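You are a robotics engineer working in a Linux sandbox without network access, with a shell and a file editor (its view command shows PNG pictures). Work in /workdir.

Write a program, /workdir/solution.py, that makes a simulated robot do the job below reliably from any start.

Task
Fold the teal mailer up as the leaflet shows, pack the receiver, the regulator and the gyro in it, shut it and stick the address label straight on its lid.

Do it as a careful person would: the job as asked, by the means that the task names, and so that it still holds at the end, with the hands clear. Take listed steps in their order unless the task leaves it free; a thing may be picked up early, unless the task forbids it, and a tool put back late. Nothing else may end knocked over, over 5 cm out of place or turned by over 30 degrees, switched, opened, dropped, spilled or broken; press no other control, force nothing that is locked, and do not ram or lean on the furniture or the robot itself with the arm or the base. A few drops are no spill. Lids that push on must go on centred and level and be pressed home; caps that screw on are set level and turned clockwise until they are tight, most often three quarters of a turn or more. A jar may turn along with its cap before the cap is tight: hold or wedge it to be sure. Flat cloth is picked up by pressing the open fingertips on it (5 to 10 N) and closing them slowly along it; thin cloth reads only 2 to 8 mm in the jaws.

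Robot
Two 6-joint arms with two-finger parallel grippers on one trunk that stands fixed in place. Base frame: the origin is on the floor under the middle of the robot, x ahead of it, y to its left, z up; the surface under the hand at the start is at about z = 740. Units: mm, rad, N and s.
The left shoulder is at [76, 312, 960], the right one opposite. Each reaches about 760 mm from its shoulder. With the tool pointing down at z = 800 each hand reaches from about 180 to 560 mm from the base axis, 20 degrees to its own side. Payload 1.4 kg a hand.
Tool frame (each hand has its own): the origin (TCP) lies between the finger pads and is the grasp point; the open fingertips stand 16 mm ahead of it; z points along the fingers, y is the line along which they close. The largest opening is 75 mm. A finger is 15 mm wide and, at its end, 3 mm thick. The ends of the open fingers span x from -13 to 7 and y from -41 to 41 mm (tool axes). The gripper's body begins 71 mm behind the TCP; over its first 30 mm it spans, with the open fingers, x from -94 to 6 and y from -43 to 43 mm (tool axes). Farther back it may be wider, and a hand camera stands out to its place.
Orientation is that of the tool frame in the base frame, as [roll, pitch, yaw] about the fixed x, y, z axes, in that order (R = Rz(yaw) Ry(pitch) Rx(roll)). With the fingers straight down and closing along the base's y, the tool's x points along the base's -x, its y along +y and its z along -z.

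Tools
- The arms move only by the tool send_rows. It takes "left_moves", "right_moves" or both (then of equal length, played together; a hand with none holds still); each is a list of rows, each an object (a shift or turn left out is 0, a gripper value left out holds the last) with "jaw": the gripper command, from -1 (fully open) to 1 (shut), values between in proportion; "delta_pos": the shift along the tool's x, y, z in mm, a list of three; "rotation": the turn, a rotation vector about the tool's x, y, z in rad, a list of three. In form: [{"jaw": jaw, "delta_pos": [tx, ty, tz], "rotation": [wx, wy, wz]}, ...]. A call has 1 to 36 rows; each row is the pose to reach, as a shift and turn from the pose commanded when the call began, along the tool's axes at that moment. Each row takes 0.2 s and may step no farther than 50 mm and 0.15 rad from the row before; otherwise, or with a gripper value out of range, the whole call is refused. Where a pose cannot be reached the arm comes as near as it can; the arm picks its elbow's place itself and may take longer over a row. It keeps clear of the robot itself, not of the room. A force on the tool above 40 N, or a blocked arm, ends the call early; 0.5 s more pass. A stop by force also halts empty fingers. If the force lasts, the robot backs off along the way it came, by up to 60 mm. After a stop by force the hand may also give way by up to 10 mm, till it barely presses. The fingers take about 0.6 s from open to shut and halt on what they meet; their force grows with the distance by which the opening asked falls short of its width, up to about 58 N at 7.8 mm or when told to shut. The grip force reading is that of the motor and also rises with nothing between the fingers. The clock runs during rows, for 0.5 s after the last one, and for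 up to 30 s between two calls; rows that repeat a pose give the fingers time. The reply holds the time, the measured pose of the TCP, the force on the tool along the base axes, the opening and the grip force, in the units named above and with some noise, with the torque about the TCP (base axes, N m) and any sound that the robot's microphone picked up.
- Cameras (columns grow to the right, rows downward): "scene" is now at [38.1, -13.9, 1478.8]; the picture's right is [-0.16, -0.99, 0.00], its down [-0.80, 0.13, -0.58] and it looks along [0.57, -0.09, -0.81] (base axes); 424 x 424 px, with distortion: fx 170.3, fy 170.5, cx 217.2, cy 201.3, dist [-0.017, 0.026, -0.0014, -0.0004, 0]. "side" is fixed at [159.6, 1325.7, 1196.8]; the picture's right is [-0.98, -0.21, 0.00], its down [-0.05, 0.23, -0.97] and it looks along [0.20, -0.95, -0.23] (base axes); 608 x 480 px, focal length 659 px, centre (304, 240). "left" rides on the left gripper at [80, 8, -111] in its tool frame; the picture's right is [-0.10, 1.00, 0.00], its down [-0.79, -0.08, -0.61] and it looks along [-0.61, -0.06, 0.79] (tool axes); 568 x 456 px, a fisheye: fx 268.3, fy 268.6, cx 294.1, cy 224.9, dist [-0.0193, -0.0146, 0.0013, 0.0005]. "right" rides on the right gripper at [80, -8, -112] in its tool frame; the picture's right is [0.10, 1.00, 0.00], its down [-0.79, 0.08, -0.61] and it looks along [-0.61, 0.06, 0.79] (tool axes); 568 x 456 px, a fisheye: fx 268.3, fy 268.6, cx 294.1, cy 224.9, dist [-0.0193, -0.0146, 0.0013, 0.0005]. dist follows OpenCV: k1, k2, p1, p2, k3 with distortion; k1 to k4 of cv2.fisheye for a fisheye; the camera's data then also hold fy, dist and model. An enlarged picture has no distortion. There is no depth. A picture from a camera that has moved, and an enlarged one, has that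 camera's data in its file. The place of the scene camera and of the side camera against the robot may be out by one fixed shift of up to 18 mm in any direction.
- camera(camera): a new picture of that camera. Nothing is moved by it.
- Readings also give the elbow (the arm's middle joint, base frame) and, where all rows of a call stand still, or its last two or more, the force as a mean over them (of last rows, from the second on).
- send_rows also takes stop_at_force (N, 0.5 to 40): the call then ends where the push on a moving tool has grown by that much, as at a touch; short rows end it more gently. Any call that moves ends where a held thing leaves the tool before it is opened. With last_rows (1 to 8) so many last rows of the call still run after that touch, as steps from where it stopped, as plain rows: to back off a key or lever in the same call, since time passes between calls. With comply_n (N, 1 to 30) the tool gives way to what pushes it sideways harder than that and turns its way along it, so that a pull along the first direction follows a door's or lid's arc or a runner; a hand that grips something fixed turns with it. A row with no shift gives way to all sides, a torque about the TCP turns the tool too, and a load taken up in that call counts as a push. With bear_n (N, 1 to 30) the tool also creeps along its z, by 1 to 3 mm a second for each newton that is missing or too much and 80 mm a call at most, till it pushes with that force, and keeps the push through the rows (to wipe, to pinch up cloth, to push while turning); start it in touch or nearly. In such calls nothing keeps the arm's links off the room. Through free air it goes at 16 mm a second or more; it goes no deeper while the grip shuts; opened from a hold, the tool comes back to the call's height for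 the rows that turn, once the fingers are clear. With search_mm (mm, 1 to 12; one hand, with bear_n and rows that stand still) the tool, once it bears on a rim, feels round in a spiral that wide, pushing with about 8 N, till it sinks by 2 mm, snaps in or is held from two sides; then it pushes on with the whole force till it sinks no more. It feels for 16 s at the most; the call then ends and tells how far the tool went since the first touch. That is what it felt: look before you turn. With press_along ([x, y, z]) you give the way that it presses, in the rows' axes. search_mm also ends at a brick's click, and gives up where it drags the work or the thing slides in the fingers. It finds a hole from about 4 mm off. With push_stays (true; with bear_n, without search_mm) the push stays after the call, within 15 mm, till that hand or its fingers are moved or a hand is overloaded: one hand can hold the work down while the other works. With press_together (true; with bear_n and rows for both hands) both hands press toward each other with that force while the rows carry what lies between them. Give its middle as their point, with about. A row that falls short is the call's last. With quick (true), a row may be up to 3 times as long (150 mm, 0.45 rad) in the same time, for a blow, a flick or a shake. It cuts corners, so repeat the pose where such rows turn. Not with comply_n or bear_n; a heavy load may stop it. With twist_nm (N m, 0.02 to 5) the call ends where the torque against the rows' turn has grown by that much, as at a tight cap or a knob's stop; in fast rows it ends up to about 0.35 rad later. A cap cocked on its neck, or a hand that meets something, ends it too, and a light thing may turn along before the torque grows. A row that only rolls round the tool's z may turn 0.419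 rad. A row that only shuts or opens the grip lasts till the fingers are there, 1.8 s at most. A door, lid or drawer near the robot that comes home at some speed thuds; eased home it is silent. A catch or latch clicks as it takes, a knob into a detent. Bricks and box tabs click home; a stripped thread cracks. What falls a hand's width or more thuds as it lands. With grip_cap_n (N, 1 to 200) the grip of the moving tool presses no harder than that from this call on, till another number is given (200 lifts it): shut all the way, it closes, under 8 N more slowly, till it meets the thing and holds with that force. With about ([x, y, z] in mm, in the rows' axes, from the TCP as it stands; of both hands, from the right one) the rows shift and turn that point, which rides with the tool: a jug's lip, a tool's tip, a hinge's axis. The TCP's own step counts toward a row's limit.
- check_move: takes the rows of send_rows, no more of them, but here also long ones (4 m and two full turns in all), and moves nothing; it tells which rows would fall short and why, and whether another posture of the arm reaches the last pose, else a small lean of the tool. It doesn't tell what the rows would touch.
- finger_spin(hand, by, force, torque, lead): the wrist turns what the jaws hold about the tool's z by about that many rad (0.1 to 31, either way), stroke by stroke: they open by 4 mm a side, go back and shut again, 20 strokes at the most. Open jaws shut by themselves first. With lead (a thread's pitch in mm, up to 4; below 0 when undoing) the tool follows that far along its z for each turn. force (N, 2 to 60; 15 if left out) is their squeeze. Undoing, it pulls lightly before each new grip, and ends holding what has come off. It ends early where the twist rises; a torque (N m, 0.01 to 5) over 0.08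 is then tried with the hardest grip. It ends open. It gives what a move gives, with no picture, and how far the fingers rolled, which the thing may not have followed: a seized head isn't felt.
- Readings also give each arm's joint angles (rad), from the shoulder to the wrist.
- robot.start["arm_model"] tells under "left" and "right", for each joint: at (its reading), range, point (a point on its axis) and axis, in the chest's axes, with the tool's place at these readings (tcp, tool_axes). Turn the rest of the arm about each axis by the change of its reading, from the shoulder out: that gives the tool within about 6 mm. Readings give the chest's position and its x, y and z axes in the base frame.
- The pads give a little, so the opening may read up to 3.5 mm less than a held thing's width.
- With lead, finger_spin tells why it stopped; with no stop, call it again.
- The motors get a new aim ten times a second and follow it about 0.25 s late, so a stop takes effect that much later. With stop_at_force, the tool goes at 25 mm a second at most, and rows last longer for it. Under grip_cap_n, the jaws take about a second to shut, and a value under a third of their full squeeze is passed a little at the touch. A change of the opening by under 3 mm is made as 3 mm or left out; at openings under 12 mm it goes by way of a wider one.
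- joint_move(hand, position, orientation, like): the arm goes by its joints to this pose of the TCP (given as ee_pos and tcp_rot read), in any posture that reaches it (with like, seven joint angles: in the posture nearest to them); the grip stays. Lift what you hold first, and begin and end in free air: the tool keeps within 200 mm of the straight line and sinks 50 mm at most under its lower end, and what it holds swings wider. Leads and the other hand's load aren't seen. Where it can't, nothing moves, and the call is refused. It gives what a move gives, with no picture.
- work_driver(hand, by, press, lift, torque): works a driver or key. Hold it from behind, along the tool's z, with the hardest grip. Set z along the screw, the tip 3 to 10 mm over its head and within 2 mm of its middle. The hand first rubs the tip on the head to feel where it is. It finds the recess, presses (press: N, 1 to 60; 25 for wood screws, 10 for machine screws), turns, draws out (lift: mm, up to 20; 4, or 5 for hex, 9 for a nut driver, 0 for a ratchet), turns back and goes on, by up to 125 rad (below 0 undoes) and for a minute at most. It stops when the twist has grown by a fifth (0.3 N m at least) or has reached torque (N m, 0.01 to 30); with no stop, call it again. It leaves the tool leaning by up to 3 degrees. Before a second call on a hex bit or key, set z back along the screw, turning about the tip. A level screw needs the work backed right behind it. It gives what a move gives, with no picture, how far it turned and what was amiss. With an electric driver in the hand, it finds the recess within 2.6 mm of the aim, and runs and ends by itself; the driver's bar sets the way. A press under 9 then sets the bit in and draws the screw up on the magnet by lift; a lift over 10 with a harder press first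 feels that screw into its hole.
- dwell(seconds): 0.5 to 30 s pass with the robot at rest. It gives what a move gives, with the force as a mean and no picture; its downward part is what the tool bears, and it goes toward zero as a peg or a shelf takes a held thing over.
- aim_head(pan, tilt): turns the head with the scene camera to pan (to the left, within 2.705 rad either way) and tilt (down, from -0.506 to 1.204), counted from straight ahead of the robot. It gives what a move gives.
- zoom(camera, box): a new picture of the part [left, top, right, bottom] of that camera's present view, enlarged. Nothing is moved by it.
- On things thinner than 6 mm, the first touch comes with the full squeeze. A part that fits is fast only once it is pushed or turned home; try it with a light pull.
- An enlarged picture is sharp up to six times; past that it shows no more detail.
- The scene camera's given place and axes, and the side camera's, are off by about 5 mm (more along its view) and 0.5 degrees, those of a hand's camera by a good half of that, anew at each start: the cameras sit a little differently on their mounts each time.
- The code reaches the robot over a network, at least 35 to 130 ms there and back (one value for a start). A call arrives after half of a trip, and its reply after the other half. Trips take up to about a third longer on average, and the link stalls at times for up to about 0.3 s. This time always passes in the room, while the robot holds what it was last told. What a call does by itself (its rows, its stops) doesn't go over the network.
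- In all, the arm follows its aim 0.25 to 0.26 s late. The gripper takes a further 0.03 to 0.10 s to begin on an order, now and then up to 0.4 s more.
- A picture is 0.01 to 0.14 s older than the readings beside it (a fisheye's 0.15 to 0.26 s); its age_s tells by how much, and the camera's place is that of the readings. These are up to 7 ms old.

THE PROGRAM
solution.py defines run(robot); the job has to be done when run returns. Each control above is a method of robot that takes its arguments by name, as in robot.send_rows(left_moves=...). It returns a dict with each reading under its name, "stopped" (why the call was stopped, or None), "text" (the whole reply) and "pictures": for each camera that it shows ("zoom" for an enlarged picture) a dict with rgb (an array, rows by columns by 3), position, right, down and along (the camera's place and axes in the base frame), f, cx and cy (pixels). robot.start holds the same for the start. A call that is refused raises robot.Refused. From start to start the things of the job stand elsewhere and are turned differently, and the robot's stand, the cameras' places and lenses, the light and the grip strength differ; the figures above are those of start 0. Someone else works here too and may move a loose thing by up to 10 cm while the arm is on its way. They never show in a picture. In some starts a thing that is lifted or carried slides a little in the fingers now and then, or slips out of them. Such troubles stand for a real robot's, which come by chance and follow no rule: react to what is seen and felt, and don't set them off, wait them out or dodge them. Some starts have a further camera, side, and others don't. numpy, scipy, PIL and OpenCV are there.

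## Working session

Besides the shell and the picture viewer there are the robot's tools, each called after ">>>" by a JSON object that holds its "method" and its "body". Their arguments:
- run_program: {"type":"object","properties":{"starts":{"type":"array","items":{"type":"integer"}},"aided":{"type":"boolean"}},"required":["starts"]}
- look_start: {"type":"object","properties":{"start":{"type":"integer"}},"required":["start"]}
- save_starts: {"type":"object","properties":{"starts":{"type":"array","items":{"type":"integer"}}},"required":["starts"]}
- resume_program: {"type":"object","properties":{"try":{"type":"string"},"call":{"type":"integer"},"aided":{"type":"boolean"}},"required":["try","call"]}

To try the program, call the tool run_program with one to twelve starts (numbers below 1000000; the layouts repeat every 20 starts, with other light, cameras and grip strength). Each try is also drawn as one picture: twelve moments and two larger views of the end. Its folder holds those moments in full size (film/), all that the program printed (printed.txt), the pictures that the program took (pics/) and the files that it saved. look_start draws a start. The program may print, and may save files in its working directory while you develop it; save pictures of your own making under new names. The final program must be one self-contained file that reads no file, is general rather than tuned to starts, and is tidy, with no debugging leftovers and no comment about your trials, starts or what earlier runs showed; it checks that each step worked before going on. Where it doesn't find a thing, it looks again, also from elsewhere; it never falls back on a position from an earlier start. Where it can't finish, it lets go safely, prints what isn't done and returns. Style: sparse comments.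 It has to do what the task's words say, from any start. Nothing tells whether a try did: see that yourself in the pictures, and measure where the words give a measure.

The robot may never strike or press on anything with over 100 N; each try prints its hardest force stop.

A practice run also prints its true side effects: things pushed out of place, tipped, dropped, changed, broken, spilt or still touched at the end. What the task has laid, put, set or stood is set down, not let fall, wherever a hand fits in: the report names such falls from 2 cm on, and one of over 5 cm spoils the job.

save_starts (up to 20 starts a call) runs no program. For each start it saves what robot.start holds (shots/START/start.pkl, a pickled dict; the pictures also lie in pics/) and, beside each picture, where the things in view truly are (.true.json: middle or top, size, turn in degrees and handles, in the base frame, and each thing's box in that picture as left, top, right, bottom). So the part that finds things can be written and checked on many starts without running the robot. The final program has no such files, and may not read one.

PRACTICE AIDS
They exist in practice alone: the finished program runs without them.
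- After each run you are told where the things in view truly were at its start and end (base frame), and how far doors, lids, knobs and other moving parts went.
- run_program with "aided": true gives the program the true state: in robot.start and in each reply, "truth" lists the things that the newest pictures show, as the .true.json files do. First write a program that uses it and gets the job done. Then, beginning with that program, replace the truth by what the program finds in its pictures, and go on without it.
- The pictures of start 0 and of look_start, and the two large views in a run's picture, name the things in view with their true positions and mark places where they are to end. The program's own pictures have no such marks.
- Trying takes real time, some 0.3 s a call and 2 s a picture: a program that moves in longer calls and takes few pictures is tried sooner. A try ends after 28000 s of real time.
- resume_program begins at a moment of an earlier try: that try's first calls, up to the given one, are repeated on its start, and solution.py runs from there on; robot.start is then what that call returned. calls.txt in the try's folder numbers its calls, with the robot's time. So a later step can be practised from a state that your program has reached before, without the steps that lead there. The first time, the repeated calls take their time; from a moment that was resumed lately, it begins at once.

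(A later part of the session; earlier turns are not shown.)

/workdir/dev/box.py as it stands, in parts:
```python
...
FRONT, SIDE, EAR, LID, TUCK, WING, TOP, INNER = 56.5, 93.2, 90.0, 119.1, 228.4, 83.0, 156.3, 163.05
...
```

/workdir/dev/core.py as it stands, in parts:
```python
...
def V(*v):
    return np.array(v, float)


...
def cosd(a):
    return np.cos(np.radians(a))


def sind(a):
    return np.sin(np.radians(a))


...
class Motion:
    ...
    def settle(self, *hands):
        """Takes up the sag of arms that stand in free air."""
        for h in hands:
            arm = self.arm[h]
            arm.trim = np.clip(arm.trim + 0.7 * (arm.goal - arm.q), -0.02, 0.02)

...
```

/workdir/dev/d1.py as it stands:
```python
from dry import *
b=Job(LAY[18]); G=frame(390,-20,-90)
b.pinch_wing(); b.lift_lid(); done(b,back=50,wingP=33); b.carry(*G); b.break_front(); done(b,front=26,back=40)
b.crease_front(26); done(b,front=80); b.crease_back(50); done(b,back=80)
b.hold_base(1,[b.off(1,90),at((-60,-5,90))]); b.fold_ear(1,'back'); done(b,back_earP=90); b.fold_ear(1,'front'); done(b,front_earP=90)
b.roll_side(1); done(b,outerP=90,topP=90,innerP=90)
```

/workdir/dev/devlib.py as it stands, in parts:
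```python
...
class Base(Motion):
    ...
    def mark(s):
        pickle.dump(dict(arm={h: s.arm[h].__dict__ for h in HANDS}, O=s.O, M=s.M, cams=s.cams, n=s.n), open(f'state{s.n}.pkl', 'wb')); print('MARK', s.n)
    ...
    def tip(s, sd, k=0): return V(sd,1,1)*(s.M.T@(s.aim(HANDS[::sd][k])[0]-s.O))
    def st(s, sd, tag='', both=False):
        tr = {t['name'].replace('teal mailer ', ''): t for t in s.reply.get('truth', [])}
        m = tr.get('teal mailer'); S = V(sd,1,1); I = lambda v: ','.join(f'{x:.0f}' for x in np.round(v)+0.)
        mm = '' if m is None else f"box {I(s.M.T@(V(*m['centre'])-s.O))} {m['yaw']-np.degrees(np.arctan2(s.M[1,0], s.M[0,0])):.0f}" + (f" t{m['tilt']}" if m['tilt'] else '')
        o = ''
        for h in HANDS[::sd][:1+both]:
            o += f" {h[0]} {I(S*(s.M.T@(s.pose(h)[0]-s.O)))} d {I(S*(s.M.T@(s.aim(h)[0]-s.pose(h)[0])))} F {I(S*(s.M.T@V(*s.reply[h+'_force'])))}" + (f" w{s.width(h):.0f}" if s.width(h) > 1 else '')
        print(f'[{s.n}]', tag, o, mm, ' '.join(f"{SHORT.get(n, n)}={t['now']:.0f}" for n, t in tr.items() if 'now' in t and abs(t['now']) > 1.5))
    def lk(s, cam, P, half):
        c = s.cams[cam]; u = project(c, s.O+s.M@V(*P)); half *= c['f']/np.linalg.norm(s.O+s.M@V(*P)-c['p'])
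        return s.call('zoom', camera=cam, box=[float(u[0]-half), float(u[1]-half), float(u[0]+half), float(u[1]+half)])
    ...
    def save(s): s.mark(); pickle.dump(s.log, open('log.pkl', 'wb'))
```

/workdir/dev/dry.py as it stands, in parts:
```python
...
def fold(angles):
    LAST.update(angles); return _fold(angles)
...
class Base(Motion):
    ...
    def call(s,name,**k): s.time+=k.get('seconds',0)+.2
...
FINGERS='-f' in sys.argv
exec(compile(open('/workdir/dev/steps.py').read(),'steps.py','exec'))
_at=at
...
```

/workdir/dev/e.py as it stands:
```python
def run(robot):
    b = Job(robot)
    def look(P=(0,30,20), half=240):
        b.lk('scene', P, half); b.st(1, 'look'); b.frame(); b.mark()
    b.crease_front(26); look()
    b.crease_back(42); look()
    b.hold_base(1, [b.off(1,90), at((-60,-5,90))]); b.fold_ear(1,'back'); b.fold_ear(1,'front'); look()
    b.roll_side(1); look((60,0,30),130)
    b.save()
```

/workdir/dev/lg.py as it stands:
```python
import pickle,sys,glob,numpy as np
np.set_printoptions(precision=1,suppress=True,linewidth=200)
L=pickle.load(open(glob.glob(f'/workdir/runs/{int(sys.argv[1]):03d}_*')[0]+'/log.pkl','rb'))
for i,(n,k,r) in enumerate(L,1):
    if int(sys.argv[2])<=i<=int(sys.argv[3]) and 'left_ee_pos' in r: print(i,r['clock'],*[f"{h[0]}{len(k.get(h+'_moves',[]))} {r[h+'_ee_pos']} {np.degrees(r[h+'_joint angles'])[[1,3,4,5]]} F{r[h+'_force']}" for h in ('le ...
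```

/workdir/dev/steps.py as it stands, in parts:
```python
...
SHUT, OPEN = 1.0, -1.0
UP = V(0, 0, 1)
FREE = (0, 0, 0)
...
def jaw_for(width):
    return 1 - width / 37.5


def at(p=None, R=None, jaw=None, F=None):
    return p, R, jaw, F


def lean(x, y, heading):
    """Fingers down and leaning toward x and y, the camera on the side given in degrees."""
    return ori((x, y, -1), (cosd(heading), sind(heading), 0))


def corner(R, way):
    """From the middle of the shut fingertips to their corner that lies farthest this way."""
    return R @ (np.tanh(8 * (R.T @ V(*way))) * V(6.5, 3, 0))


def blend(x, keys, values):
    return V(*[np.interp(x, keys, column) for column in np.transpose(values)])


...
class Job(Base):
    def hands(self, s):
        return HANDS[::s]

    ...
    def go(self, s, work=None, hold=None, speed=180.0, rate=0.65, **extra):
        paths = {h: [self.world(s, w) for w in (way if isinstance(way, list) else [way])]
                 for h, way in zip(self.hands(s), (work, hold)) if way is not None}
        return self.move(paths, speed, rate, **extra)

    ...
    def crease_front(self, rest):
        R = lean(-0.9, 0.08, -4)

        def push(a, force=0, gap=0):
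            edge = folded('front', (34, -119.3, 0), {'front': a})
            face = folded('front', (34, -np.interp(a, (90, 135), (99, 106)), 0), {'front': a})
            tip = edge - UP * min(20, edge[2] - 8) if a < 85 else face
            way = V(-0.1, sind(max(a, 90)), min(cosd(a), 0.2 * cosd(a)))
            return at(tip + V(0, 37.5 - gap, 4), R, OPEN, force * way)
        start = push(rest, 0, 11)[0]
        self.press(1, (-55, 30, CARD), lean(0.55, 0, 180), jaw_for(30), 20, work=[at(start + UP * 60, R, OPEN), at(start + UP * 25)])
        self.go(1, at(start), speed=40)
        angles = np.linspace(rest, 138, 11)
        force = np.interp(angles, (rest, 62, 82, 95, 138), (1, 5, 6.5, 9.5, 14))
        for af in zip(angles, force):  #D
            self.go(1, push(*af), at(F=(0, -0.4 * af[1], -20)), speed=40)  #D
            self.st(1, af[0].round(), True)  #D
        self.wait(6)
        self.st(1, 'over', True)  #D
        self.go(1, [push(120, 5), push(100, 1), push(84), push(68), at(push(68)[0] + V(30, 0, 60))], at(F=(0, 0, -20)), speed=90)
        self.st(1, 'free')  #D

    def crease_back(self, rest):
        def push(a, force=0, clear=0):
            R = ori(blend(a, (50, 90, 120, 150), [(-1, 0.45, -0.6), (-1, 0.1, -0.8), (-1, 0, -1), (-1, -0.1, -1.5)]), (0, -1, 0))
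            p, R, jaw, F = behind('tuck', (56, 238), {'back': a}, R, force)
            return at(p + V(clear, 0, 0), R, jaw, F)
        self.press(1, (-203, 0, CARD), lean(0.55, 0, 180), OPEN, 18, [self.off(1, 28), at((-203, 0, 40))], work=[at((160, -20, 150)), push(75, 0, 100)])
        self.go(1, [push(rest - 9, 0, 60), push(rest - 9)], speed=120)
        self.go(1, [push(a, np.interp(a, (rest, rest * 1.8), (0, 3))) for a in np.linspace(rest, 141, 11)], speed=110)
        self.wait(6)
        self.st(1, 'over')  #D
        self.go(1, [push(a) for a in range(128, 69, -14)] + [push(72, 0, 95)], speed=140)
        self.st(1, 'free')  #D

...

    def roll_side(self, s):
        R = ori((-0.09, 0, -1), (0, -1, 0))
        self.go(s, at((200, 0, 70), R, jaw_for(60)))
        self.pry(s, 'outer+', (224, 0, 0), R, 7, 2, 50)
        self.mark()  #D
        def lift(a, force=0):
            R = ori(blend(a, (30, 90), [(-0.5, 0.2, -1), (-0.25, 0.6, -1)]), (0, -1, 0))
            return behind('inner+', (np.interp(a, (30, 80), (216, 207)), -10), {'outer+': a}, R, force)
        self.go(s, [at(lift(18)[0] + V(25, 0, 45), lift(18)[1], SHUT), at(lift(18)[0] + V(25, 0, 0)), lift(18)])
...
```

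>>> {"method": "resume_program", "body": {"try": "037_start18", "call": 27, "aided": true}}

```text
start 18: the program ran to its end; ended at 207 s after 59 calls; force stops 0; side effects: ml box is still touched; picture: runs/039_start18/film.png
truly, at the start (base frame, mm): teal mailer middle [311.0, -14.0, 741.0], turned -72.0 degrees; receiver middle [422.0, 374.0, 752.0], turned -10.0 degrees; teal mailer inside top [315.0, -13.0, 743.0], turned -72.0 degrees; regulator middle [412.0, 300.0, 753.0], turned -3.0 degrees; gyro middle [432.0, 449.0, 752.0], turned -1.0 degrees; address label middle [358.0, -368.0, 815.0], turned -70.0 degrees; teal mailer front wall middle [227.0, -40.0, 741.0], turned to 0.0 degrees (shut 90.0, open 0.0); sunscreen middle [265.0, 585.0, 781.0], turned -100.0 degrees; teal mailer right front ear middle [263.0, -150.0, 741.0], turned to -0.0 degrees (shut 90.0, open 0.0); teal mailer right outer wall middle [349.0, -133.0, 741.0], turned to -0.0 degrees (shut 90.0, open 0.0); teal mailer right wall top middle [359.0, -166.0, 741.0], turned to 0.0 degrees (shut 90.0, open 0.0); teal mailer back wall middle [395.0, 13.0, 741.0], turned to -0.0 degrees (shut 90.0, open 0.0); teal mailer left front ear middle [194.0, 69.0, 741.0], turned to -0.0 degrees (shut 90.0, open 0.0); teal mailer right back ear middle [428.0, -97.0, 741.0], turned to 0.0 degrees (shut 90.0, open 0.0); teal mailer left outer wall middle [273.0, 105.0, 741.0], turned to -0.0 degrees (shut 90.0, open 0.0); teal mailer right inner wall middle [370.0, -199.0, 741.0], turned to 0.0 degrees (shut 90.0, open 0.0)
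truly, at the end (base frame, mm): teal mailer middle [381.0, -7.0, 741.0], turned -93.0 degrees; receiver middle [422.0, 374.0, 752.0], turned -10.0 degrees; teal mailer inside top [385.0, -7.0, 743.0], turned -93.0 degrees; regulator middle [412.0, 300.0, 753.0], turned -3.0 degrees; gyro middle [432.0, 449.0, 752.0], turned -1.0 degrees; address label middle [358.0, -368.0, 815.0], turned -70.0 degrees; teal mailer left outer wall middle [387.0, 118.0, 742.0], turned to 0.1 degrees (shut 90.0, open 0.0); teal mailer back wall middle [454.0, -11.0, 768.0], turned to 57.3 degrees (shut 90.0, open 0.0); teal mailer right front ear middle [297.0, -118.0, 763.0], turned to -1.4 degrees (shut 90.0, open 0.0); teal mailer front wall middle [303.0, -3.0, 764.0], turned to 46.8 degrees (shut 90.0, open 0.0); teal mailer left back ear middle [460.0, 104.0, 767.0], turned to -1.2 degrees (shut 90.0, open 0.0); teal mailer left front ear middle [309.0, 112.0, 763.0], turned to 0.0 degrees (shut 90.0, open 0.0); teal mailer left wall top middle [389.0, 153.0, 742.0], turned to -0.3 degrees (shut 90.0, open 0.0); teal mailer right outer wall middle [374.0, -132.0, 742.0], turned to 0.0 degrees (shut 90.0, open 0.0); teal mailer right back ear middle [428.0, -103.0, 780.0], turned to 82.3 degrees (shut 90.0, open 0.0); teal mailer right wall top middle [373.0, -167.0, 742.0], turned to 0.1 degrees (shut 90.0, open 0.0)
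truly, parts that move: teal mailer front wall turns from 90 (shut) to 0 (open) degrees: 0 at the start, 0 to 119.9 on the way, 46.8 at the end; teal mailer right front ear turns from 90 (shut) to 0 (open) degrees: -0 at the start, -4.2 to -0 on the way, -1.4 at the end; teal mailer right outer wall turns from 90 (shut) to 0 (open) degrees: -0 at the start, -0 to 1 on the way, 0 at the end; teal mailer right wall top turns from 90 (shut) to 0 (open) degrees: 0 at the start, -1 to 0.1 on the way, 0.1 at the end; teal mailer back wall turns from 90 (shut) to 0 (open) degrees: -0 at the start, -0 to 77 on the way, 57.3 at the end; teal mailer left front ear turns from 90 (shut) to 0 (open) degrees: -0 at the start, -0 to 0.1 on the way, 0 at the end; teal mailer right back ear turns from 90 (shut) to 0 (open) degrees: 0 at the start, -1.2 to 142.8 on the way, 82.3 at the end; teal mailer left outer wall turns from 90 (shut) to 0 (open) degrees: -0 at the start, -0.1 to 0.5 on the way, 0.1 at the end
3,1 w75 l -49,20,0 d 0,10,5 F 0,4,20 w30 box 1,2,1 1 B=38 Rw=30 F=62
[40] 127.0  r 50,60,47 d -16,-52,-2 F 1,-1,0 w75 l -49,20,0 d 0,10,5 F 0,5,22 w30 box 1,2,1 1 B=38 Rw=30 F=62
[41] 138.0  r 58,55,28 d -24,-38,12 F 0,-1,2 w75 l -49,20,0 d 0,10,5 F 0,5,21 w30 box 1,2,1 1 B=38 Rw=30 F=62
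[42] over  r 58,55,28 d -24,-38,12 F 0,-1,1 w75 l -49,20,0 d 0,10,5 F 0,4,22 w30 box 1,2,1 1 B=38 Rw=30 F=62
[43] free  r 66,-46,102 d -2,2,1 F -1,1,-2 w75 box 1,2,1 1 B=38 F=52
[44] look  r 66,-46,102 d -2,2,1 F -1,1,-2 w75 box 1,2,1 1 B=38 F=52
MARK 44
[49] over  r 63,-91,115 d -7,10,6 F 0,3,1 box 0,0,2 0 Rw=30 Lbe=-2 L=11
[50] free  r 152,132,165 d -1,2,2 F -1,-3,0 box 0,0,2 0 Rw=30
[51] look  r 152,132,165 d -1,2,2 F -1,-3,0 box 0,0,2 0 Rw=30
MARK 51
[56] back  r 63,53,36 d -4,-4,0 F 1,-1,1 box 0,0,1 0 Rbe=143 B=56 F=52 Rw=30
[57] free  r 156,18,89 d 0,4,2 F 0,-1,-1 box 0,0,1 0 F=52 B=57 Rbe=82
[60] front  r 64,-71,27 d -5,23,9 F 1,1,1 box 0,0,1 0 F=47 B=57 Rbe=82
[61] free  r 161,-46,90 d -1,2,0 F 0,-1,-1 box 0,0,1 0 B=57 F=47
[62] look  r 161,-46,90 d -1,2,0 F 0,-1,-1 box 0,0,1 0 B=57 F=47
MARK 62
[66] pried  r 124,3,101 d 24,-3,2 F -1,-1,-1 w60 box 0,0,1 0 B=57 F=47 Rbe=82 Rw=30
[67] free  r 194,0,82 d -2,0,1 F 0,0,-2 w60 box 0,0,1 0 B=57 F=47 Rbe=82
MARK 67
[70] up  r 92,-9,117 d 6,-1,-2 F 1,-1,0 box 0,0,1 0 B=57 F=47 Rbe=82 Rw=30
MARK 70
[71] 15  r 81,-6,117 d 12,2,-2 F 1,-1,0 w19 box 0,0,1 0 B=57 F=47 Rbe=82 Rw=30
[72] 30  r 83,-8,108 d 8,3,1 F 0,-1,1 w37 box 0,0,1 0 B=57 F=47 Rbe=82 Rw=30
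[73] 45  r 85,-9,97 d 4,5,3 F 1,0,1 w56 box 0,0,1 0 B=57 F=47 Rbe=82 Rw=30
[74] 60  r 92,-13,82 d -2,9,8 F 0,0,1 w75 box 0,0,1 0 B=57 F=47 Rbe=82
[75] 75  r 91,-15,69 d -7,11,11 F 1,-1,0 w75 box 0,0,1 0 Rbe=82 B=57 F=47
[76] 90  r 91,-17,57 d -11,13,13 F 2,-1,1 w72 box 0,0,1 0 Rbe=82 B=57 F=47
[77] 105  r 92,-17,47 d -12,12,12 F 1,-1,1 w69 box 0,0,1 0 Rbe=82 B=57 F=47
[78] 120  r 93,-20,35 d -16,15,13 F 1,0,1 w59 box 0,0,1 0 Rbe=82 B=57 F=47
[79] 135  r 95,-21,25 d -18,16,14 F 0,1,2 w48 box 0,0,1 0 Rbe=82 B=57 F=47
MARK 79
[80] 150  r 89,-17,21 d -10,12,10 F 0,0,2 w34 box 0,0,1 0 Rbe=82 B=57 F=47
[81] 165  r 94,-19,15 d -10,12,10 F 1,-1,0 w24 box 0,0,1 0 Rbe=82 B=57 F=47
[82] 180  r 99,-24,9 d -9,13,10 F 0,0,0 w13 box 0,0,1 0 Rbe=82 B=57 F=47
[84] shut  r 106,-33,3 d -16,21,17 F -2,0,8 box 0,0,1 0 B=57 F=47 Rbe=82
[85] free  r 90,-41,91 d 0,-1,-1 F 0,1,-1 w35 box 0,0,1 0 B=57 F=47 Rbe=82
[86] look  r 90,-41,91 d 0,-1,-1 F 0,1,-1 w35 box 0,0,1 0 B=57 F=47 Rbe=82
MARK 86
MARK 86
```

```bash
cd /workdir; head -10 runs/039_start18/printed.txt; grep -n "pry(" dev/e[1-6].py; grep -l "outer" runs/0*/printed.txt; grep -h "Ro=" runs/0[12]*/printed.txt | cut -c1-150 | head -20; ls runs/025*
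```

```text
[31] 26.0  r 35,-74,12 d -1,-2,0 F 0,-3,0 w75 l -51,24,1 d 2,6,4 F 0,0,21 w30 box 0,0,1 0 F=26 B=38
[32] 37.0  r 36,-67,23 d -2,-3,-1 F 2,-3,0 w75 l -52,22,0 d 2,8,5 F -1,1,21 w30 box 0,0,1 0 F=37 B=38
[33] 48.0  r 36,-57,33 d -2,-4,-1 F 1,-3,-1 w75 l -51,22,0 d 2,8,5 F 0,0,21 w30 box 0,0,1 0 F=49 B=38
[34] 60.0  r 36,-45,41 d -2,-7,-3 F 0,-4,-2 w75 l -50,21,0 d 1,9,5 F 0,2,21 w30 box 0,1,1 0 F=62 B=38
[35] 71.0  r 36,-26,49 d -2,-15,-5 F 1,-6,-1 w75 l -50,21,0 d 1,9,5 F 0,1,21 w30 box 0,1,2 0 F=80 B=38
[36] 82.0  r 37,-15,50 d -3,-14,-3 F 2,-6,0 w75 l -50,21,0 d 1,9,5 F 0,3,20 w30 box 0,1,1 0 F=92 B=38
[37] 93.0  r 35,12,57 d -1,-31,-8 F 1,-5,1 w75 l -50,20,0 d 0,10,5 F -1,4,22 w30 box 1,2,1 1 F=120 B=38
[38] 104.0  r 36,50,70 d -2,-59,-20 F 1,-2,0 w75 l -49,20,0 d 0,10,5 F 0,4,21 w30 box 1,2,1 1 B=38 F=66 Rw=30
[39] 116.0  r 42,60,61 d -8,-60,-13 F 1,-3,1 w75 l -49,20,0 d 0,10,5 F 0,4,20 w30 box 1,2,1 1 B=38 Rw=30 F=62
[40] 127.0  r 50,60,47 d -16,-52,-2 F 1,-1,0 w75 l -49,20,0 d 0,10,5 F 0,5,22 w30 box 1,2,1 1 B=38 Rw=30 F=62
runs/002_start0/printed.txt
[8]   r[223  -1   6] d[2 1 2] F[ 3 -1  0] box[0 0 1] 0 t0 Ro=2
[9]   r[222  -1  15] d[2 1 1] F[ 3 -2  1] box[0 0 1] 0 t0 Ri=3 Rt=3 Ro=4
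[10]   r[219  -1  28] d[2 1 0] F[ 3 -2  0] box[0 0 1] 0 t0 Ri=6 Rt=6 Ro=7
calls.txt
film
film.png
log.pkl
pics
printed.txt
solution.py
state18.pkl
state28.pkl
state29.pkl
```

```bash
cd /workdir; for f in runs/0*/printed.txt; do c=$(grep -c "Ro=" $f); [ $c -gt 0 ] && echo $f $c; done; f=$(grep -l "Ri=6" runs/0*/printed.txt | head -1); cut -c1-130 $f | head -30; sed -n '/^def run/,$p' $(dirname $f)/solution.py | head -40; python3 dev/lg.py 39 37 40
```

```text
runs/005_start0/printed.txt 4
runs/015_start12/printed.txt 3
runs/031_start18/printed.txt 1
runs/032_start18/printed.txt 1
runs/033_start18/printed.txt 2
runs/034_start18/printed.txt 1
runs/037_start18/printed.txt 1
[5]   r[232  -1   0] d[2 1 0] F[-1 -1  1] l[-31  -3   1] d[1 3 1] F[ 0 -1 14] box[0 0 1] 0 t0 
[7]   r[223  -1   0] d[3 1 0] F[5 2 1] box[0 0 1] 0 t0 
[8]   r[223  -1   6] d[2 1 2] F[ 3 -1  0] box[0 0 1] 0 t0 Ro=2
[9]   r[222  -1  15] d[2 1 1] F[ 3 -2  1] box[0 0 1] 0 t0 Ri=3 Rt=3 Ro=4
[10]   r[219  -1  28] d[2 1 0] F[ 3 -2  0] box[0 0 1] 0 t0 Ri=6 Rt=6 Ro=7
[11]   r[194  -2  45] d[21  2 -3] F[-1 -2  0] box[0 0 1] 0 t0 
[12]   r[186  -2  65] d[19  2 -7] F[-1 -3  1] box[0 0 1] 0 t0 
[14]   r[202  33  31] d[ -7 -33  19] F[ 1  3 -1] box[0 0 1] 0 t0 
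[15]   r[195  37  29] d[-27 -43   2] F[ 6  6 17] box[0 0 1] 0 t0 
[16]   r[156  23  22] d[ -6 -23  -7] F[-1 -1  1] box[0 0 1] 0 t0 
MARK 17
[18] 45  r[127  -2  28] d[1 2 2] F[3 4 0] box[0 0 1] 0 t0 
[19] hold  r[127  -2  28] d[1 2 2] F[ 1  2 -1] box[0 0 1] 0 t0 
[20] rel  r[138   2   8] d[ 0 -2  0] F[-2 -4  2] box[0 0 1] 0 t0 
[21] dwell  r[139   1   7] d[-1 -1  1] F[0 0 1] box[0 0 1] 0 t0 
[22] 70  r[113  -2  39] d[1 2 3] F[ 3  5 -2] box[0 0 1] 0 t0 
[23] hold  r[112  -3  39] d[1 3 3] F[ 2  2 -2] box[0 0 1] 0 t0 
[24] rel  r[137   0   8] d[1 0 0] F[ 0 -1  1] box[0 0 1] 0 t0 
[25] dwell  r[137   0   8] d[1 0 0] F[-1 -2  0] box[0 0 1] 0 t0 
[26] 90  r[98 -1 44] d[0 1 3] F[ 1  2 -1] box[0 0 1] 0 t0 
[27] hold  r[98 -1 44] d[0 1 3] F[1 3 0] box[0 0 1] 0 t0 
[28] rel  r[139   0   8] d[-1  0  0] F[-1 -3  1] box[0 0 1] 0 t0 
[29] dwell  r[139   0   8] d[-1  0  1] F[-1 -2  1] box[0 0 1] 0 t0 
[30] 120  r[75 -2 40] d[0 2 3] F[ 2  2 -1] box[0 0 1] 0 t0 
[31] hold  r[75 -2 40] d[0 2 3] F[1 2 0] box[0 0 1] 0 t0 
[32] rel  r[138   1   6] d[ 0 -1  2] F[-2 -3  2] box[0 0 1] 0 t0 
[33] dwell  r[139   0   6] d[-1  0  2] F[-1  0  0] box[0 0 1] 0 t0 
[35] dwell  r[139   0   5] d[-1  0  3] F[ 1 -1  1] box[0 0 1] 0 t0 
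MARK 35
def run(robot):
    b = Dev(robot)
    VL = ori((0.3,0,-0.87),(0,-1,0))
    def T(a): return ori((-sind(a),0,-cosd(a)),(0,-1,0))
    Y = 0
    b.go(r=((234,Y,150),T(0),1), l=((-30,0,150),VL,1))
    b.go(r=((234,Y,12),), l=((-30,0,15),))
    b.go(r=((234,Y,0),), l=((-30,0,2),), speed=10)
    b.go(l=W(F=(0,0,-12))); b.cam('right'); b.st('rl')
    b.go(r=W((226,Y,0)), speed=8)
    b.go(r=W(F=(-4,0,0)), speed=5); b.st('r')
    for x,z,t in ((225,8,3),(224,16,8),(221,28,15),(215,42,25),(205,58,35)):
        b.go(r=W((x,Y,z),T(t),F=(-4,0,0)), speed=15); b.st('r')
    b.cam('right')
    b.go(r=W((195,Y,50),T(50),F=(-1,0,0)), speed=20); b.st('r')
    b.go(r=W((170,Y,30),T(60),F=(0,0,0)), speed=20); b.st('r')
    b.go(r=W((150,Y,15),T(60)), speed=20); b.st('r')
    b.cam('right'); b.mark()
    def arc(a, r=45, d=5): return ((93.2+r*cosd(a)+d*sind(a), Y, 1.5+r*sind(a)-d*cosd(a)),)
    for a,back in ((45,15),(70,20),(90,30),(120,45)):
        b.go(r=[arc(t) for t in range(back,a+1,5)], speed=30); b.st('r',a)
        b.call('dwell', seconds=2); b.st('r', 'hold')
        b.go(r=[arc(t) for t in range(a,14,-5)], speed=30); b.st('r','rel')
        b.call('dwell', seconds=10); b.st('r', 'dwell')
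    b.cam('right')
    b.call('dwell', seconds=30); b.st('r', 'dwell')
    b.save()
37 170.2 l0 [379.3, 33.5, 761.7] [ 34.5 115.3   8.6  71.2] F[0.2, 1.3, 21.1] r2 [365.4, -209.7, 770.4] [ 32.  115.1  29.   83.5] F[0.0, 1.4, 0.2]
38 172.8 l0 [379.3, 33.5, 761.7] [ 34.5 115.3   8.6  71.2] F[1.1, 0.6, 21.2] r10 [371.7, -197.9, 759.5] [ 34.6 113.8  26.8  83.1] F[-1.8, -0.6, 0.6]
39 178.6 l26 [382.2, 29.8, 764.5] [ 34.4 115.    8.1  70.6] F[2.1, 3.0, 18.1] r26 [376.6, -129.3, 861.0] [ 25.2 102.   44.8  79.4] F[-1.1, 0.6, -0.8]
40 180.3 l6 [379.5, 34.5, 761.6] [ 34.4 115.5   8.3  70.9] F[1.1, 0.6, 22.4] r6 [371.1, -199.4, 840.9] [ 24.  108.1  43.5  83.6] F[0.4, -0.3, -1.9]
```

```bash
cd /workdir/dev; python3 - <<'EOF'
s=open('steps.py').read()
s=s.replace("(rest, 62, 82, 95, 138), (1, 5, 6.5, 9.5, 14))","(rest, 50, 80, 95, 120, 138), (1, 3, 4.2, 5.5, 6.5, 9))")
s=s.replace("-np.interp(a, (90, 135), (99, 106))","-np.interp(a, (90, 135), (96, 104))")
s=s.replace("""        for af in zip(angles, force):  #D
            self.go(1, push(*af), at(F=(0, -0.4 * af[1], -20)), speed=40)  #D
            self.st(1, af[0].round(), True)  #D
""","""        for k in (0, 7, 9):  #D
            m = slice(k, k + (7 if k == 0 else 2))
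            self.go(1, [push(*af) for af in zip(angles[m], force[m])], [at(F=(0, -0.3 * f, -20)) for f in force[m]], speed=40)
            self.st(1, angles[m][-1].round())  #D
""")
s=s.replace("self.st(1, 'over', True)","self.st(1, 'over')").replace("[push(120, 5), push(100, 1),","[push(120, 4), push(100, 1),")
a=s.index('    def roll_side')
s=s[:a]+'''    def see(self, s, tag, P=(110, 0, 60), half=130):  #D
        self.st(s, tag); self.lk('scene', V(s, 1, 1) * P, half); self.st(s, '', only=True)  #D

    def roll_side(self, s):
        R = lean(-0.22, 0.1, -90)
        edge = lambda x, z, F: at((x + 3, -4, z + 1), R, SHUT, F)
        self.go(s, [edge(232, 50, FREE), edge(232, 11, FREE)])
        self.settle(self.hands(s)[0])
        self.go(s, [edge(232, -1, FREE), at(F=-2 * UP), edge(224, -1, (-1.5, 0, -2)), at(F=(-4, 0, -2))], speed=13)
        self.st(s, 'caught')  #D
        self.go(s, [edge(160 + 64 * cosd(b), 64 * sind(b), (-f, 0, 0.3)) for b, f in ((0, 4), (10, 3.5), (20, 2.5), (30, 1.8), (42, 1.4))], speed=30)
        self.see(s, 'flap')  #D
        for part in (((30, 121), (40, 121), (50, 120)), ((62, 117), (74, 111), (86, 106), (100, 104))):  #D
            self.go(s, [edge(SIDE + r * cosd(a), r * sind(a), (-1.3, 0, 0)) for a, r in part], speed=60)
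            self.see(s, part[-1])  #D
        self.mark()  #D

        def bend(a, width):
            R = lean(np.interp(a, (30, 120), (-0.22, -0.08)), np.interp(a, (30, 105), (0.2, 0.6)), -90)
            Q, t = fold({'outer+': 90, 'top+': a / 2, 'inner+': a / 2})['inner+']
            tip = Q @ V(205, -10, 0) + t - corner(R, Q[:, 2]) * V(0, 1, 1) - 1.5 * Q[:, 2] * V(1, 0, 0)
            if width is None:
                width = max(96 - tip[0], 0)
            force = np.interp(a, (30, 90, 180), (1.6, 2.3, 3)) * blend(a, (0, 90, 135), [(-1, 0, -0.2), (0, 0, -1), (0.2, 0, -1)])
            return at(tip + R[:, 1] * np.sign(R[0, 1]) * width / 2, R, jaw_for(width), force)
        for part in ((30, 45, 60), (75, 90), (105, 120, 135)):  #D
            self.go(s, [bend(a, np.interp(a, (20, 65, 105, 135), (0, 75, 70, 48))) for a in part], speed=40)
            self.see(s, part[-1])  #D
        self.mark()  #D
        for a in (150, 165, 180):
            self.go(s, bend(a, None), speed=40)
            self.see(s, a)  #D
        self.go(s, [at(jaw=SHUT)] * 2)
        self.see(s, 'shut')  #D
        self.mark()  #D
        self.go(s, at(F=(0, 0, -12)))
        self.see(s, 'down')  #D
        self.go(s, [at(F=FREE), at(jaw=jaw_for(35)), at(self.tip(s) + V(0, -30, 70))])
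        self.st(s, 'free')  #D
'''
open('steps.py','w').write(s)
s=open('devlib.py').read()
s=s.replace("def st(s, sd, tag='', both=False):","def st(s, sd, tag='', both=False, only=False):").replace("[:1+both]:","[:1+both-only]:")
open('devlib.py','w').write(s)
EOF
python3 d1.py | grep -A12 front_earP; cd ..; ./mk dev/e.py 37 27
```

```text
t 155 {'front_earP': 90}
  roll_side:208 r feeder=1
  roll_side:210 r feeder=0 r finger:table=14
  roll_side:212 r feeder=0 r finger:table=15
  roll_side:215 r body:tuck=6
  roll_side:237 r plank=25
t 183 {'outerP': 90, 'topP': 90, 'innerP': 90}
```

>>> {"method": "resume_program", "body": {"try": "037_start18", "call": 27, "aided": true}}

```text
start 18: the program ran to its end; ended at 188 s after 53 calls; force stops 0; side effects: ml box is still touched; picture: runs/040_start18/film.png
truly, at the start (base frame, mm): teal mailer middle [311.0, -14.0, 741.0], turned -72.0 degrees; receiver middle [422.0, 374.0, 752.0], turned -10.0 degrees; teal mailer inside top [315.0, -13.0, 743.0], turned -72.0 degrees; regulator middle [412.0, 300.0, 753.0], turned -3.0 degrees; gyro middle [432.0, 449.0, 752.0], turned -1.0 degrees; address label middle [358.0, -368.0, 815.0], turned -70.0 degrees; teal mailer front wall middle [227.0, -40.0, 741.0], turned to 0.0 degrees (shut 90.0, open 0.0); sunscreen middle [265.0, 585.0, 781.0], turned -100.0 degrees; teal mailer right front ear middle [263.0, -150.0, 741.0], turned to -0.0 degrees (shut 90.0, open 0.0); teal mailer right outer wall middle [349.0, -133.0, 741.0], turned to -0.0 degrees (shut 90.0, open 0.0); teal mailer right wall top middle [359.0, -166.0, 741.0], turned to 0.0 degrees (shut 90.0, open 0.0); teal mailer back wall middle [395.0, 13.0, 741.0], turned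 to -0.0 degrees (shut 90.0, open 0.0); teal mailer left front ear middle [194.0, 69.0, 741.0], turned to -0.0 degrees (shut 90.0, open 0.0); teal mailer right back ear middle [428.0, -97.0, 741.0], turned to 0.0 degrees (shut 90.0, open 0.0); teal mailer left outer wall middle [273.0, 105.0, 741.0], turned to -0.0 degrees (shut 90.0, open 0.0); teal mailer right inner wall middle [370.0, -199.0, 741.0], turned to 0.0 degrees (shut 90.0, open 0.0)
truly, at the end (base frame, mm): teal mailer middle [383.0, -6.0, 741.0], turned -91.0 degrees; receiver middle [422.0, 374.0, 752.0], turned -10.0 degrees; teal mailer inside top [387.0, -6.0, 743.0], turned -91.0 degrees; regulator middle [412.0, 300.0, 753.0], turned -3.0 degrees; gyro middle [432.0, 449.0, 752.0], turned -1.0 degrees; address label middle [358.0, -368.0, 815.0], turned -70.0 degrees; teal mailer right front ear middle [321.0, -118.0, 772.0], turned to 15.6 degrees (shut 90.0, open 0.0); teal mailer left outer wall middle [386.0, 119.0, 742.0], turned to 0.1 degrees (shut 90.0, open 0.0); teal mailer front wall middle [317.0, -4.0, 771.0], turned to 71.4 degrees (shut 90.0, open 0.0); teal mailer back wall middle [456.0, -7.0, 768.0], turned to 58.3 degrees (shut 90.0, open 0.0); teal mailer left front ear middle [319.0, 111.0, 770.0], turned to -1.1 degrees (shut 90.0, open 0.0); teal mailer left back ear middle [459.0, 108.0, 767.0], turned to -1.1 degrees (shut 90.0, open 0.0); teal mailer left wall top middle [387.0, 154.0, 742.0], turned to -0.3 degrees (shut 90.0, open 0.0); teal mailer right outer wall middle [380.0, -131.0, 742.0], turned to 0.0 degrees (shut 90.0, open 0.0); teal mailer right back ear middle [432.0, -100.0, 780.0], turned to 83.0 degrees (shut 90.0, open 0.0); teal mailer right wall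 top middle [380.0, -165.0, 742.0], turned to -0.0 degrees (shut 90.0, open 0.0)
truly, parts that move: teal mailer front wall turns from 90 (shut) to 0 (open) degrees: 0 at the start, 0 to 136 on the way, 71.4 at the end; teal mailer right front ear turns from 90 (shut) to 0 (open) degrees: -0 at the start, -2.8 to 22.1 on the way, 15.6 at the end; teal mailer right outer wall turns from 90 (shut) to 0 (open) degrees: -0 at the start, -0 to 0.5 on the way, 0 at the end; teal mailer right wall top turns from 90 (shut) to 0 (open) degrees: 0 at the start, 0 to 0 on the way, -0 at the end; teal mailer back wall turns from 90 (shut) to 0 (open) degrees: -0 at the start, -0 to 77.2 on the way, 58.3 at the end; teal mailer left front ear turns from 90 (shut) to 0 (open) degrees: -0 at the start, -2.8 to 0.1 on the way, -1.1 at the end; teal mailer right back ear turns from 90 (shut) to 0 (open) degrees: 0 at the start, -1.2 to 144 on the way, 83 at the end; teal mailer left outer wall turns from 90 (shut) to 0 (open) degrees: -0 at the start, -0 to 0.5 on the way, 0.1 at the end
 r 37,15,34 d -3,0,4 F -1,-7,5 w75 box 0,1,1 0 F=136 B=38 Lfe=-2 Rfe=-2
[34] over  r 37,15,34 d -3,0,4 F -1,-5,4 w75 box 0,1,1 0 F=136 B=38 Lfe=-3 Rfe=-3
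[35] free  r 66,-46,102 d -2,2,1 F -2,1,-2 w75 box 0,1,1 0 B=38 F=79
[36] look  r 66,-46,102 d -2,2,1 F -2,1,-2 w75 box 0,1,1 0 B=38 F=79
MARK 36
[41] over  r 63,-92,114 d -7,11,7 F 0,2,0 box 0,0,2 0 Rw=30 Lbe=-3 L=11
[42] free  r 152,132,165 d -1,2,2 F -1,-4,1 box 0,0,2 0 Rw=30
[43] look  r 152,132,165 d -1,2,2 F -1,-4,1 box 0,0,2 0 Rw=30
MARK 43
[48] back  r 63,53,35 d -5,-4,0 F 2,0,2 box 0,0,1 0 Rbe=144 F=79 B=57 Rw=30
[49] free  r 156,19,90 d 0,4,1 F 1,1,-2 box 0,0,1 0 F=79 B=58 Rbe=83 Rw=30
[52] front  r 67,-72,25 d -7,24,11 F 1,0,1 box 0,0,1 0 Rfe=22 F=86 B=58 Rbe=83
[53] free  r 162,-49,89 d -2,4,2 F -1,0,-2 box 0,3,1 3 F=80 B=58 Rfe=22
[54] look  r 162,-49,89 d -2,4,2 F -1,0,-2 box 0,3,1 3 F=80 B=58 Rfe=22
MARK 54
[56] caught  r 221,-6,1 d 6,2,-1 F 2,-2,4 box 0,0,1 0 F=80 B=58
[57] flap  r 205,-3,45 d 5,-1,-1 F 0,1,-1 box 0,0,1 0 F=80 B=58 Rfe=22
[58]   box 0,0,1 0 F=80 B=58 Rfe=22
[59] (50, 120)  r 169,-4,92 d 5,0,1 F 1,-1,-1 box 0,0,1 0 F=80 B=58 Rfe=22
[60]   box 0,0,1 0 F=80 B=58 Rfe=22
[61] (100, 104)  r 72,-3,103 d 6,-1,0 F 2,-3,-1 box 0,0,1 0 F=80 B=58 Rbe=83 Rfe=22 Rw=30
[62]   box 0,0,1 0 F=80 B=58 Rbe=83 Rfe=22 Rw=30
MARK 62
[63] 60  r 89,-8,85 d -1,4,4 F 0,2,0 w66 box 0,0,1 0 F=80 Rfe=22 Rbe=83 B=58
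[64]   box 0,0,1 0 F=80 Rfe=22 Rbe=83 B=58
[65] 90  r 89,-12,61 d -7,8,9 F 1,1,1 w73 box 0,0,1 0 Rfe=22 F=80 Rbe=83 B=58
[66]   box 0,0,1 0 Rfe=22 F=80 Rbe=83 B=58
[67] 135  r 92,-16,28 d -13,11,12 F 1,-1,1 w48 box 0,0,1 0 Rfe=22 Rbe=83 F=80 B=58
[68]   box 0,0,1 0 Rfe=22 Rbe=83 F=80 B=58
MARK 68
[69] 150  r 94,-18,20 d -14,13,13 F -1,0,1 w33 box 0,0,1 0 Rfe=22 Rbe=83 F=80 B=58
[70]   box 0,0,1 0 Rfe=22 Rbe=83 F=80 B=58
[71] 165  r 99,-20,14 d -14,13,13 F -1,0,2 w23 box 0,0,1 0 Rfe=22 F=80 Rbe=83 B=58
[72]   box 0,0,1 0 Rfe=22 F=80 Rbe=83 B=58
[73] 180  r 104,-25,9 d -14,13,12 F -1,0,0 w12 box 0,0,1 0 Rfe=15 F=76 Rbe=83 B=58
[74]   box 0,0,1 0 Rfe=15 F=76 Rbe=83 B=58
[75] shut  r 105,-26,8 d -16,14,14 F 0,-1,-1 box 0,0,1 0 Rfe=15 F=75 Rbe=83 B=58
[76]   box 0,0,1 0 Rfe=15 F=75 Rbe=83 B=58
MARK 76
[77] down  r 108,-34,3 d -18,22,19 F 1,0,8 box 0,0,1 0 Rfe=12 F=72 B=58 Rbe=83
[78]   box 0,0,1 0 Rfe=12 F=72 B=58 Rbe=83
[79] free  r 91,-43,90 d -2,1,1 F 0,1,-1 w35 box 0,0,1 0 Rfe=16 F=71 B=58 Rbe=83
[80] look  r 91,-43,90 d -2,1,1 F 0,1,-1 w35 box 0,0,1 0 Rfe=16 F=71 B=58 Rbe=83
MARK 80
MARK 80
```

```bash
cd /workdir/dev; cat > e.py <<'EOF'
def run(robot):
    b = Job(robot); s = 1
    for lx, ly, push, pad, y in ((-0.22, 0.1, 4, 0, -4), (0, 0, 4, 0, -4), (0, 0, 7, 0, 29), (-0.2, 0, 6, 1, -4)):
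        R = lean(lx, ly, -90)
        off = -20 * R[:, 1] * np.sign(R[0, 1]) + V(-3, 0, 0) if pad else V(0, 0, 0)
        e = 227 if y > 10 else 224
        edge = lambda x, z, F: at(V(x + 3, y, z + 1) + off, R, jaw_for(40) if pad else SHUT, F)
        b.go(s, [edge(236, 40, FREE), edge(236, 11, FREE)]); b.settle('right')
        b.go(s, [edge(236, -1, FREE), at(F=-2 * UP)], speed=13); b.st(s, f'--- {lx} {push} {pad} down')
        b.go(s, [edge(e, -1, (-1.5, 0, -2)), at(F=(-push, 0, -2))], speed=13); b.st(s, 'caught'); b.call('zoom', camera='right', box=[224, 215, 364, 355])
        b.go(s, [edge(e, 0, (-push, 0, 0)), edge(e, 7, (-push, 0, 0.3))], speed=13); b.st(s, 'up7')
        b.go(s, [edge(e - 2, 17, (-push * 0.7, 0, 0.3))], speed=13); b.st(s, 'up17'); b.call('zoom', camera='right', box=[224, 215, 364, 355])
        b.go(s, [at(F=FREE), edge(240, 30, FREE)])
    b.save()
EOF
cd ..; ./mk dev/e.py 40 54
```

```text
(no output)
```

>>> {"method": "resume_program", "body": {"try": "040_start18", "call": 54, "aided": true}}

```text
start 18: the program ran to its end; ended at 201 s after 32 calls; force stops 2, the hardest at 40 N; side effects: ml box is still touched; picture: runs/041_start18/film.png
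truly, at the start (base frame, mm): teal mailer middle [311.0, -14.0, 741.0], turned -72.0 degrees; receiver middle [422.0, 374.0, 752.0], turned -10.0 degrees; teal mailer inside top [315.0, -13.0, 743.0], turned -72.0 degrees; regulator middle [412.0, 300.0, 753.0], turned -3.0 degrees; gyro middle [432.0, 449.0, 752.0], turned -1.0 degrees; address label middle [358.0, -368.0, 815.0], turned -70.0 degrees; teal mailer front wall middle [227.0, -40.0, 741.0], turned to 0.0 degrees (shut 90.0, open 0.0); sunscreen middle [265.0, 585.0, 781.0], turned -100.0 degrees; teal mailer right front ear middle [263.0, -150.0, 741.0], turned to -0.0 degrees (shut 90.0, open 0.0); teal mailer right outer wall middle [349.0, -133.0, 741.0], turned to -0.0 degrees (shut 90.0, open 0.0); teal mailer right wall top middle [359.0, -166.0, 741.0], turned to 0.0 degrees (shut 90.0, open 0.0); teal mailer back wall middle [395.0, 13.0, 741.0], turned to -0.0 degrees (shut 90.0, open 0.0); teal mailer left front ear middle [194.0, 69.0, 741.0], turned to -0.0 degrees (shut 90.0, open 0.0); teal mailer right back ear middle [428.0, -97.0, 741.0], turned to 0.0 degrees (shut 90.0, open 0.0); teal mailer left outer wall middle [273.0, 105.0, 741.0], turned to -0.0 degrees (shut 90.0, open 0.0); teal mailer right inner wall middle [370.0, -199.0, 741.0], turned to 0.0 degrees (shut 90.0, open 0.0)
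truly, at the end (base frame, mm): teal mailer middle [386.0, 6.0, 741.0], turned -89.0 degrees; receiver middle [422.0, 374.0, 752.0], turned -10.0 degrees; teal mailer inside top [390.0, 6.0, 743.0], turned -89.0 degrees; regulator middle [412.0, 300.0, 753.0], turned -3.0 degrees; gyro middle [432.0, 449.0, 752.0], turned -1.0 degrees; address label middle [358.0, -368.0, 815.0], turned -70.0 degrees; teal mailer right inner wall middle [388.0, -188.0, 742.0], turned to 0.9 degrees (shut 90.0, open 0.0); teal mailer front wall middle [324.0, 6.0, 772.0], turned to 79.3 degrees (shut 90.0, open 0.0); teal mailer back wall middle [458.0, 7.0, 769.0], turned to 59.6 degrees (shut 90.0, open 0.0); teal mailer left outer wall middle [385.0, 131.0, 742.0], turned to 0.0 degrees (shut 90.0, open 0.0); teal mailer right wall top middle [387.0, -154.0, 742.0], turned to 0.7 degrees (shut 90.0, open 0.0); teal mailer left front ear middle [322.0, 120.0, 771.0], turned to -1.1 degrees (shut 90.0, open 0.0); teal mailer left back ear middle [457.0, 122.0, 767.0], turned to -1.1 degrees (shut 90.0, open 0.0); teal mailer right outer wall middle [387.0, -119.0, 741.0], turned to -0.0 degrees (shut 90.0, open 0.0); label feeder middle [403.0, -351.0, 777.0], turned -70.0 degrees; teal mailer left wall top middle [384.0, 166.0, 742.0], turned to -0.3 degrees (shut 90.0, open 0.0)
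truly, parts that move: teal mailer front wall turns from 90 (shut) to 0 (open) degrees: 0 at the start, 0 to 136 on the way, 79.3 at the end; teal mailer right front ear turns from 90 (shut) to 0 (open) degrees: -0 at the start, -2.8 to 22.1 on the way, 22 at the end; teal mailer right outer wall turns from 90 (shut) to 0 (open) degrees: -0 at the start, -0 to 6 on the way, -0 at the end; teal mailer right wall top turns from 90 (shut) to 0 (open) degrees: 0 at the start, 0 to 3.8 on the way, 0.7 at the end; teal mailer back wall turns from 90 (shut) to 0 (open) degrees: -0 at the start, -0 to 77.2 on the way, 59.6 at the end; teal mailer left front ear turns from 90 (shut) to 0 (open) degrees: -0 at the start, -2.8 to 0.1 on the way, -1.1 at the end; teal mailer right back ear turns from 90 (shut) to 0 (open) degrees: 0 at the start, -1.2 to 144 on the way, 83.1 at the end; teal mailer left outer wall turns from 90 (shut) to 0 (open) degrees: -0 at the start, -0 to 0.5 on the way, 0 at the end
[56] --- -0.22 4 0 down  r 240,-7,13 d -1,3,-13 F -1,-7,19 box 0,0,1 0 F=80 B=58
[57]  ! stopped in row 5 (right hand): the force on the tool passed its limit at 40 N (the readings are from after the stop); the commanded pose is now the measured one
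[57] caught  r 229,-6,15 d 0,0,0 F 0,1,1 box 1,1,1 0 F=80 B=58
[59] up7  r 213,-5,8 d 14,1,0 F 1,1,-1 box 1,1,1 0 F=80 B=58 Rfe=22
[60] up17  r 216,-2,17 d 9,-2,1 F 1,1,-1 box 1,1,1 0 F=80 B=58 Rfe=22
[64] --- 0 4 0 down  r 241,-4,-2 d -2,0,2 F 1,0,4 box 1,1,1 0 F=80 B=58
[65] caught  r 224,-3,-2 d 3,-1,2 F 2,0,1 box 0,1,1 0 F=79 B=59
[67] up7  r 222,-2,8 d 5,-2,0 F 3,0,-1 box -2,2,1 0 Rt=2 F=79 B=59 Ro=2
[68] up17  r 222,-2,16 d 3,-2,2 F 2,-1,0 box -2,2,1 0 Ri=2 Rt=3 F=79 B=59 Ro=5
[72] --- 0 7 0 down  r 242,28,-2 d -3,1,2 F 0,-1,3 box -2,2,1 0 F=79 B=59
[73] caught  r 220,34,0 d 10,-5,0 F 4,1,-1 box -6,2,1 1 F=79 B=59
[75] up7  r 216,36,11 d 14,-7,-3 F 4,0,0 box -8,2,1 2 Ri=3 F=79 Rt=3 B=59 Ro=3
[76] up17  r 216,36,20 d 12,-7,-2 F 1,0,-1 box -9,2,1 2 Ri=3 F=79 Rt=4 B=59 Ro=6
[79]  ! stopped in row 3 (right hand): the force on the tool passed its limit at 40 N (the readings are from after the stop); the commanded pose is now the measured one
[80] --- -0.2 6 1 down  r 215,0,14 d 1,-4,-10 F -1,-2,14 w40 box -8,2,1 2 F=79 B=59 Rfe=22
[81] caught  r 192,-1,4 d 12,-3,0 F 3,0,0 w40 box -9,2,1 2 F=79 B=59 Rfe=22
[83] up7  r 190,-1,14 d 14,-3,-2 F 2,0,-2 w40 box -11,3,1 1 F=79 B=59 Ro=3 Rfe=22
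[84] up17  r 189,-2,24 d 13,-2,-2 F 0,1,-2 w40 box -12,3,2 2 Ri=3 Rt=3 F=79 B=60 Ro=6 Rfe=22
MARK 86
```

```bash
cd /workdir; ./mont 41 4 300 all
```

```text
(1200, 900) 9
```

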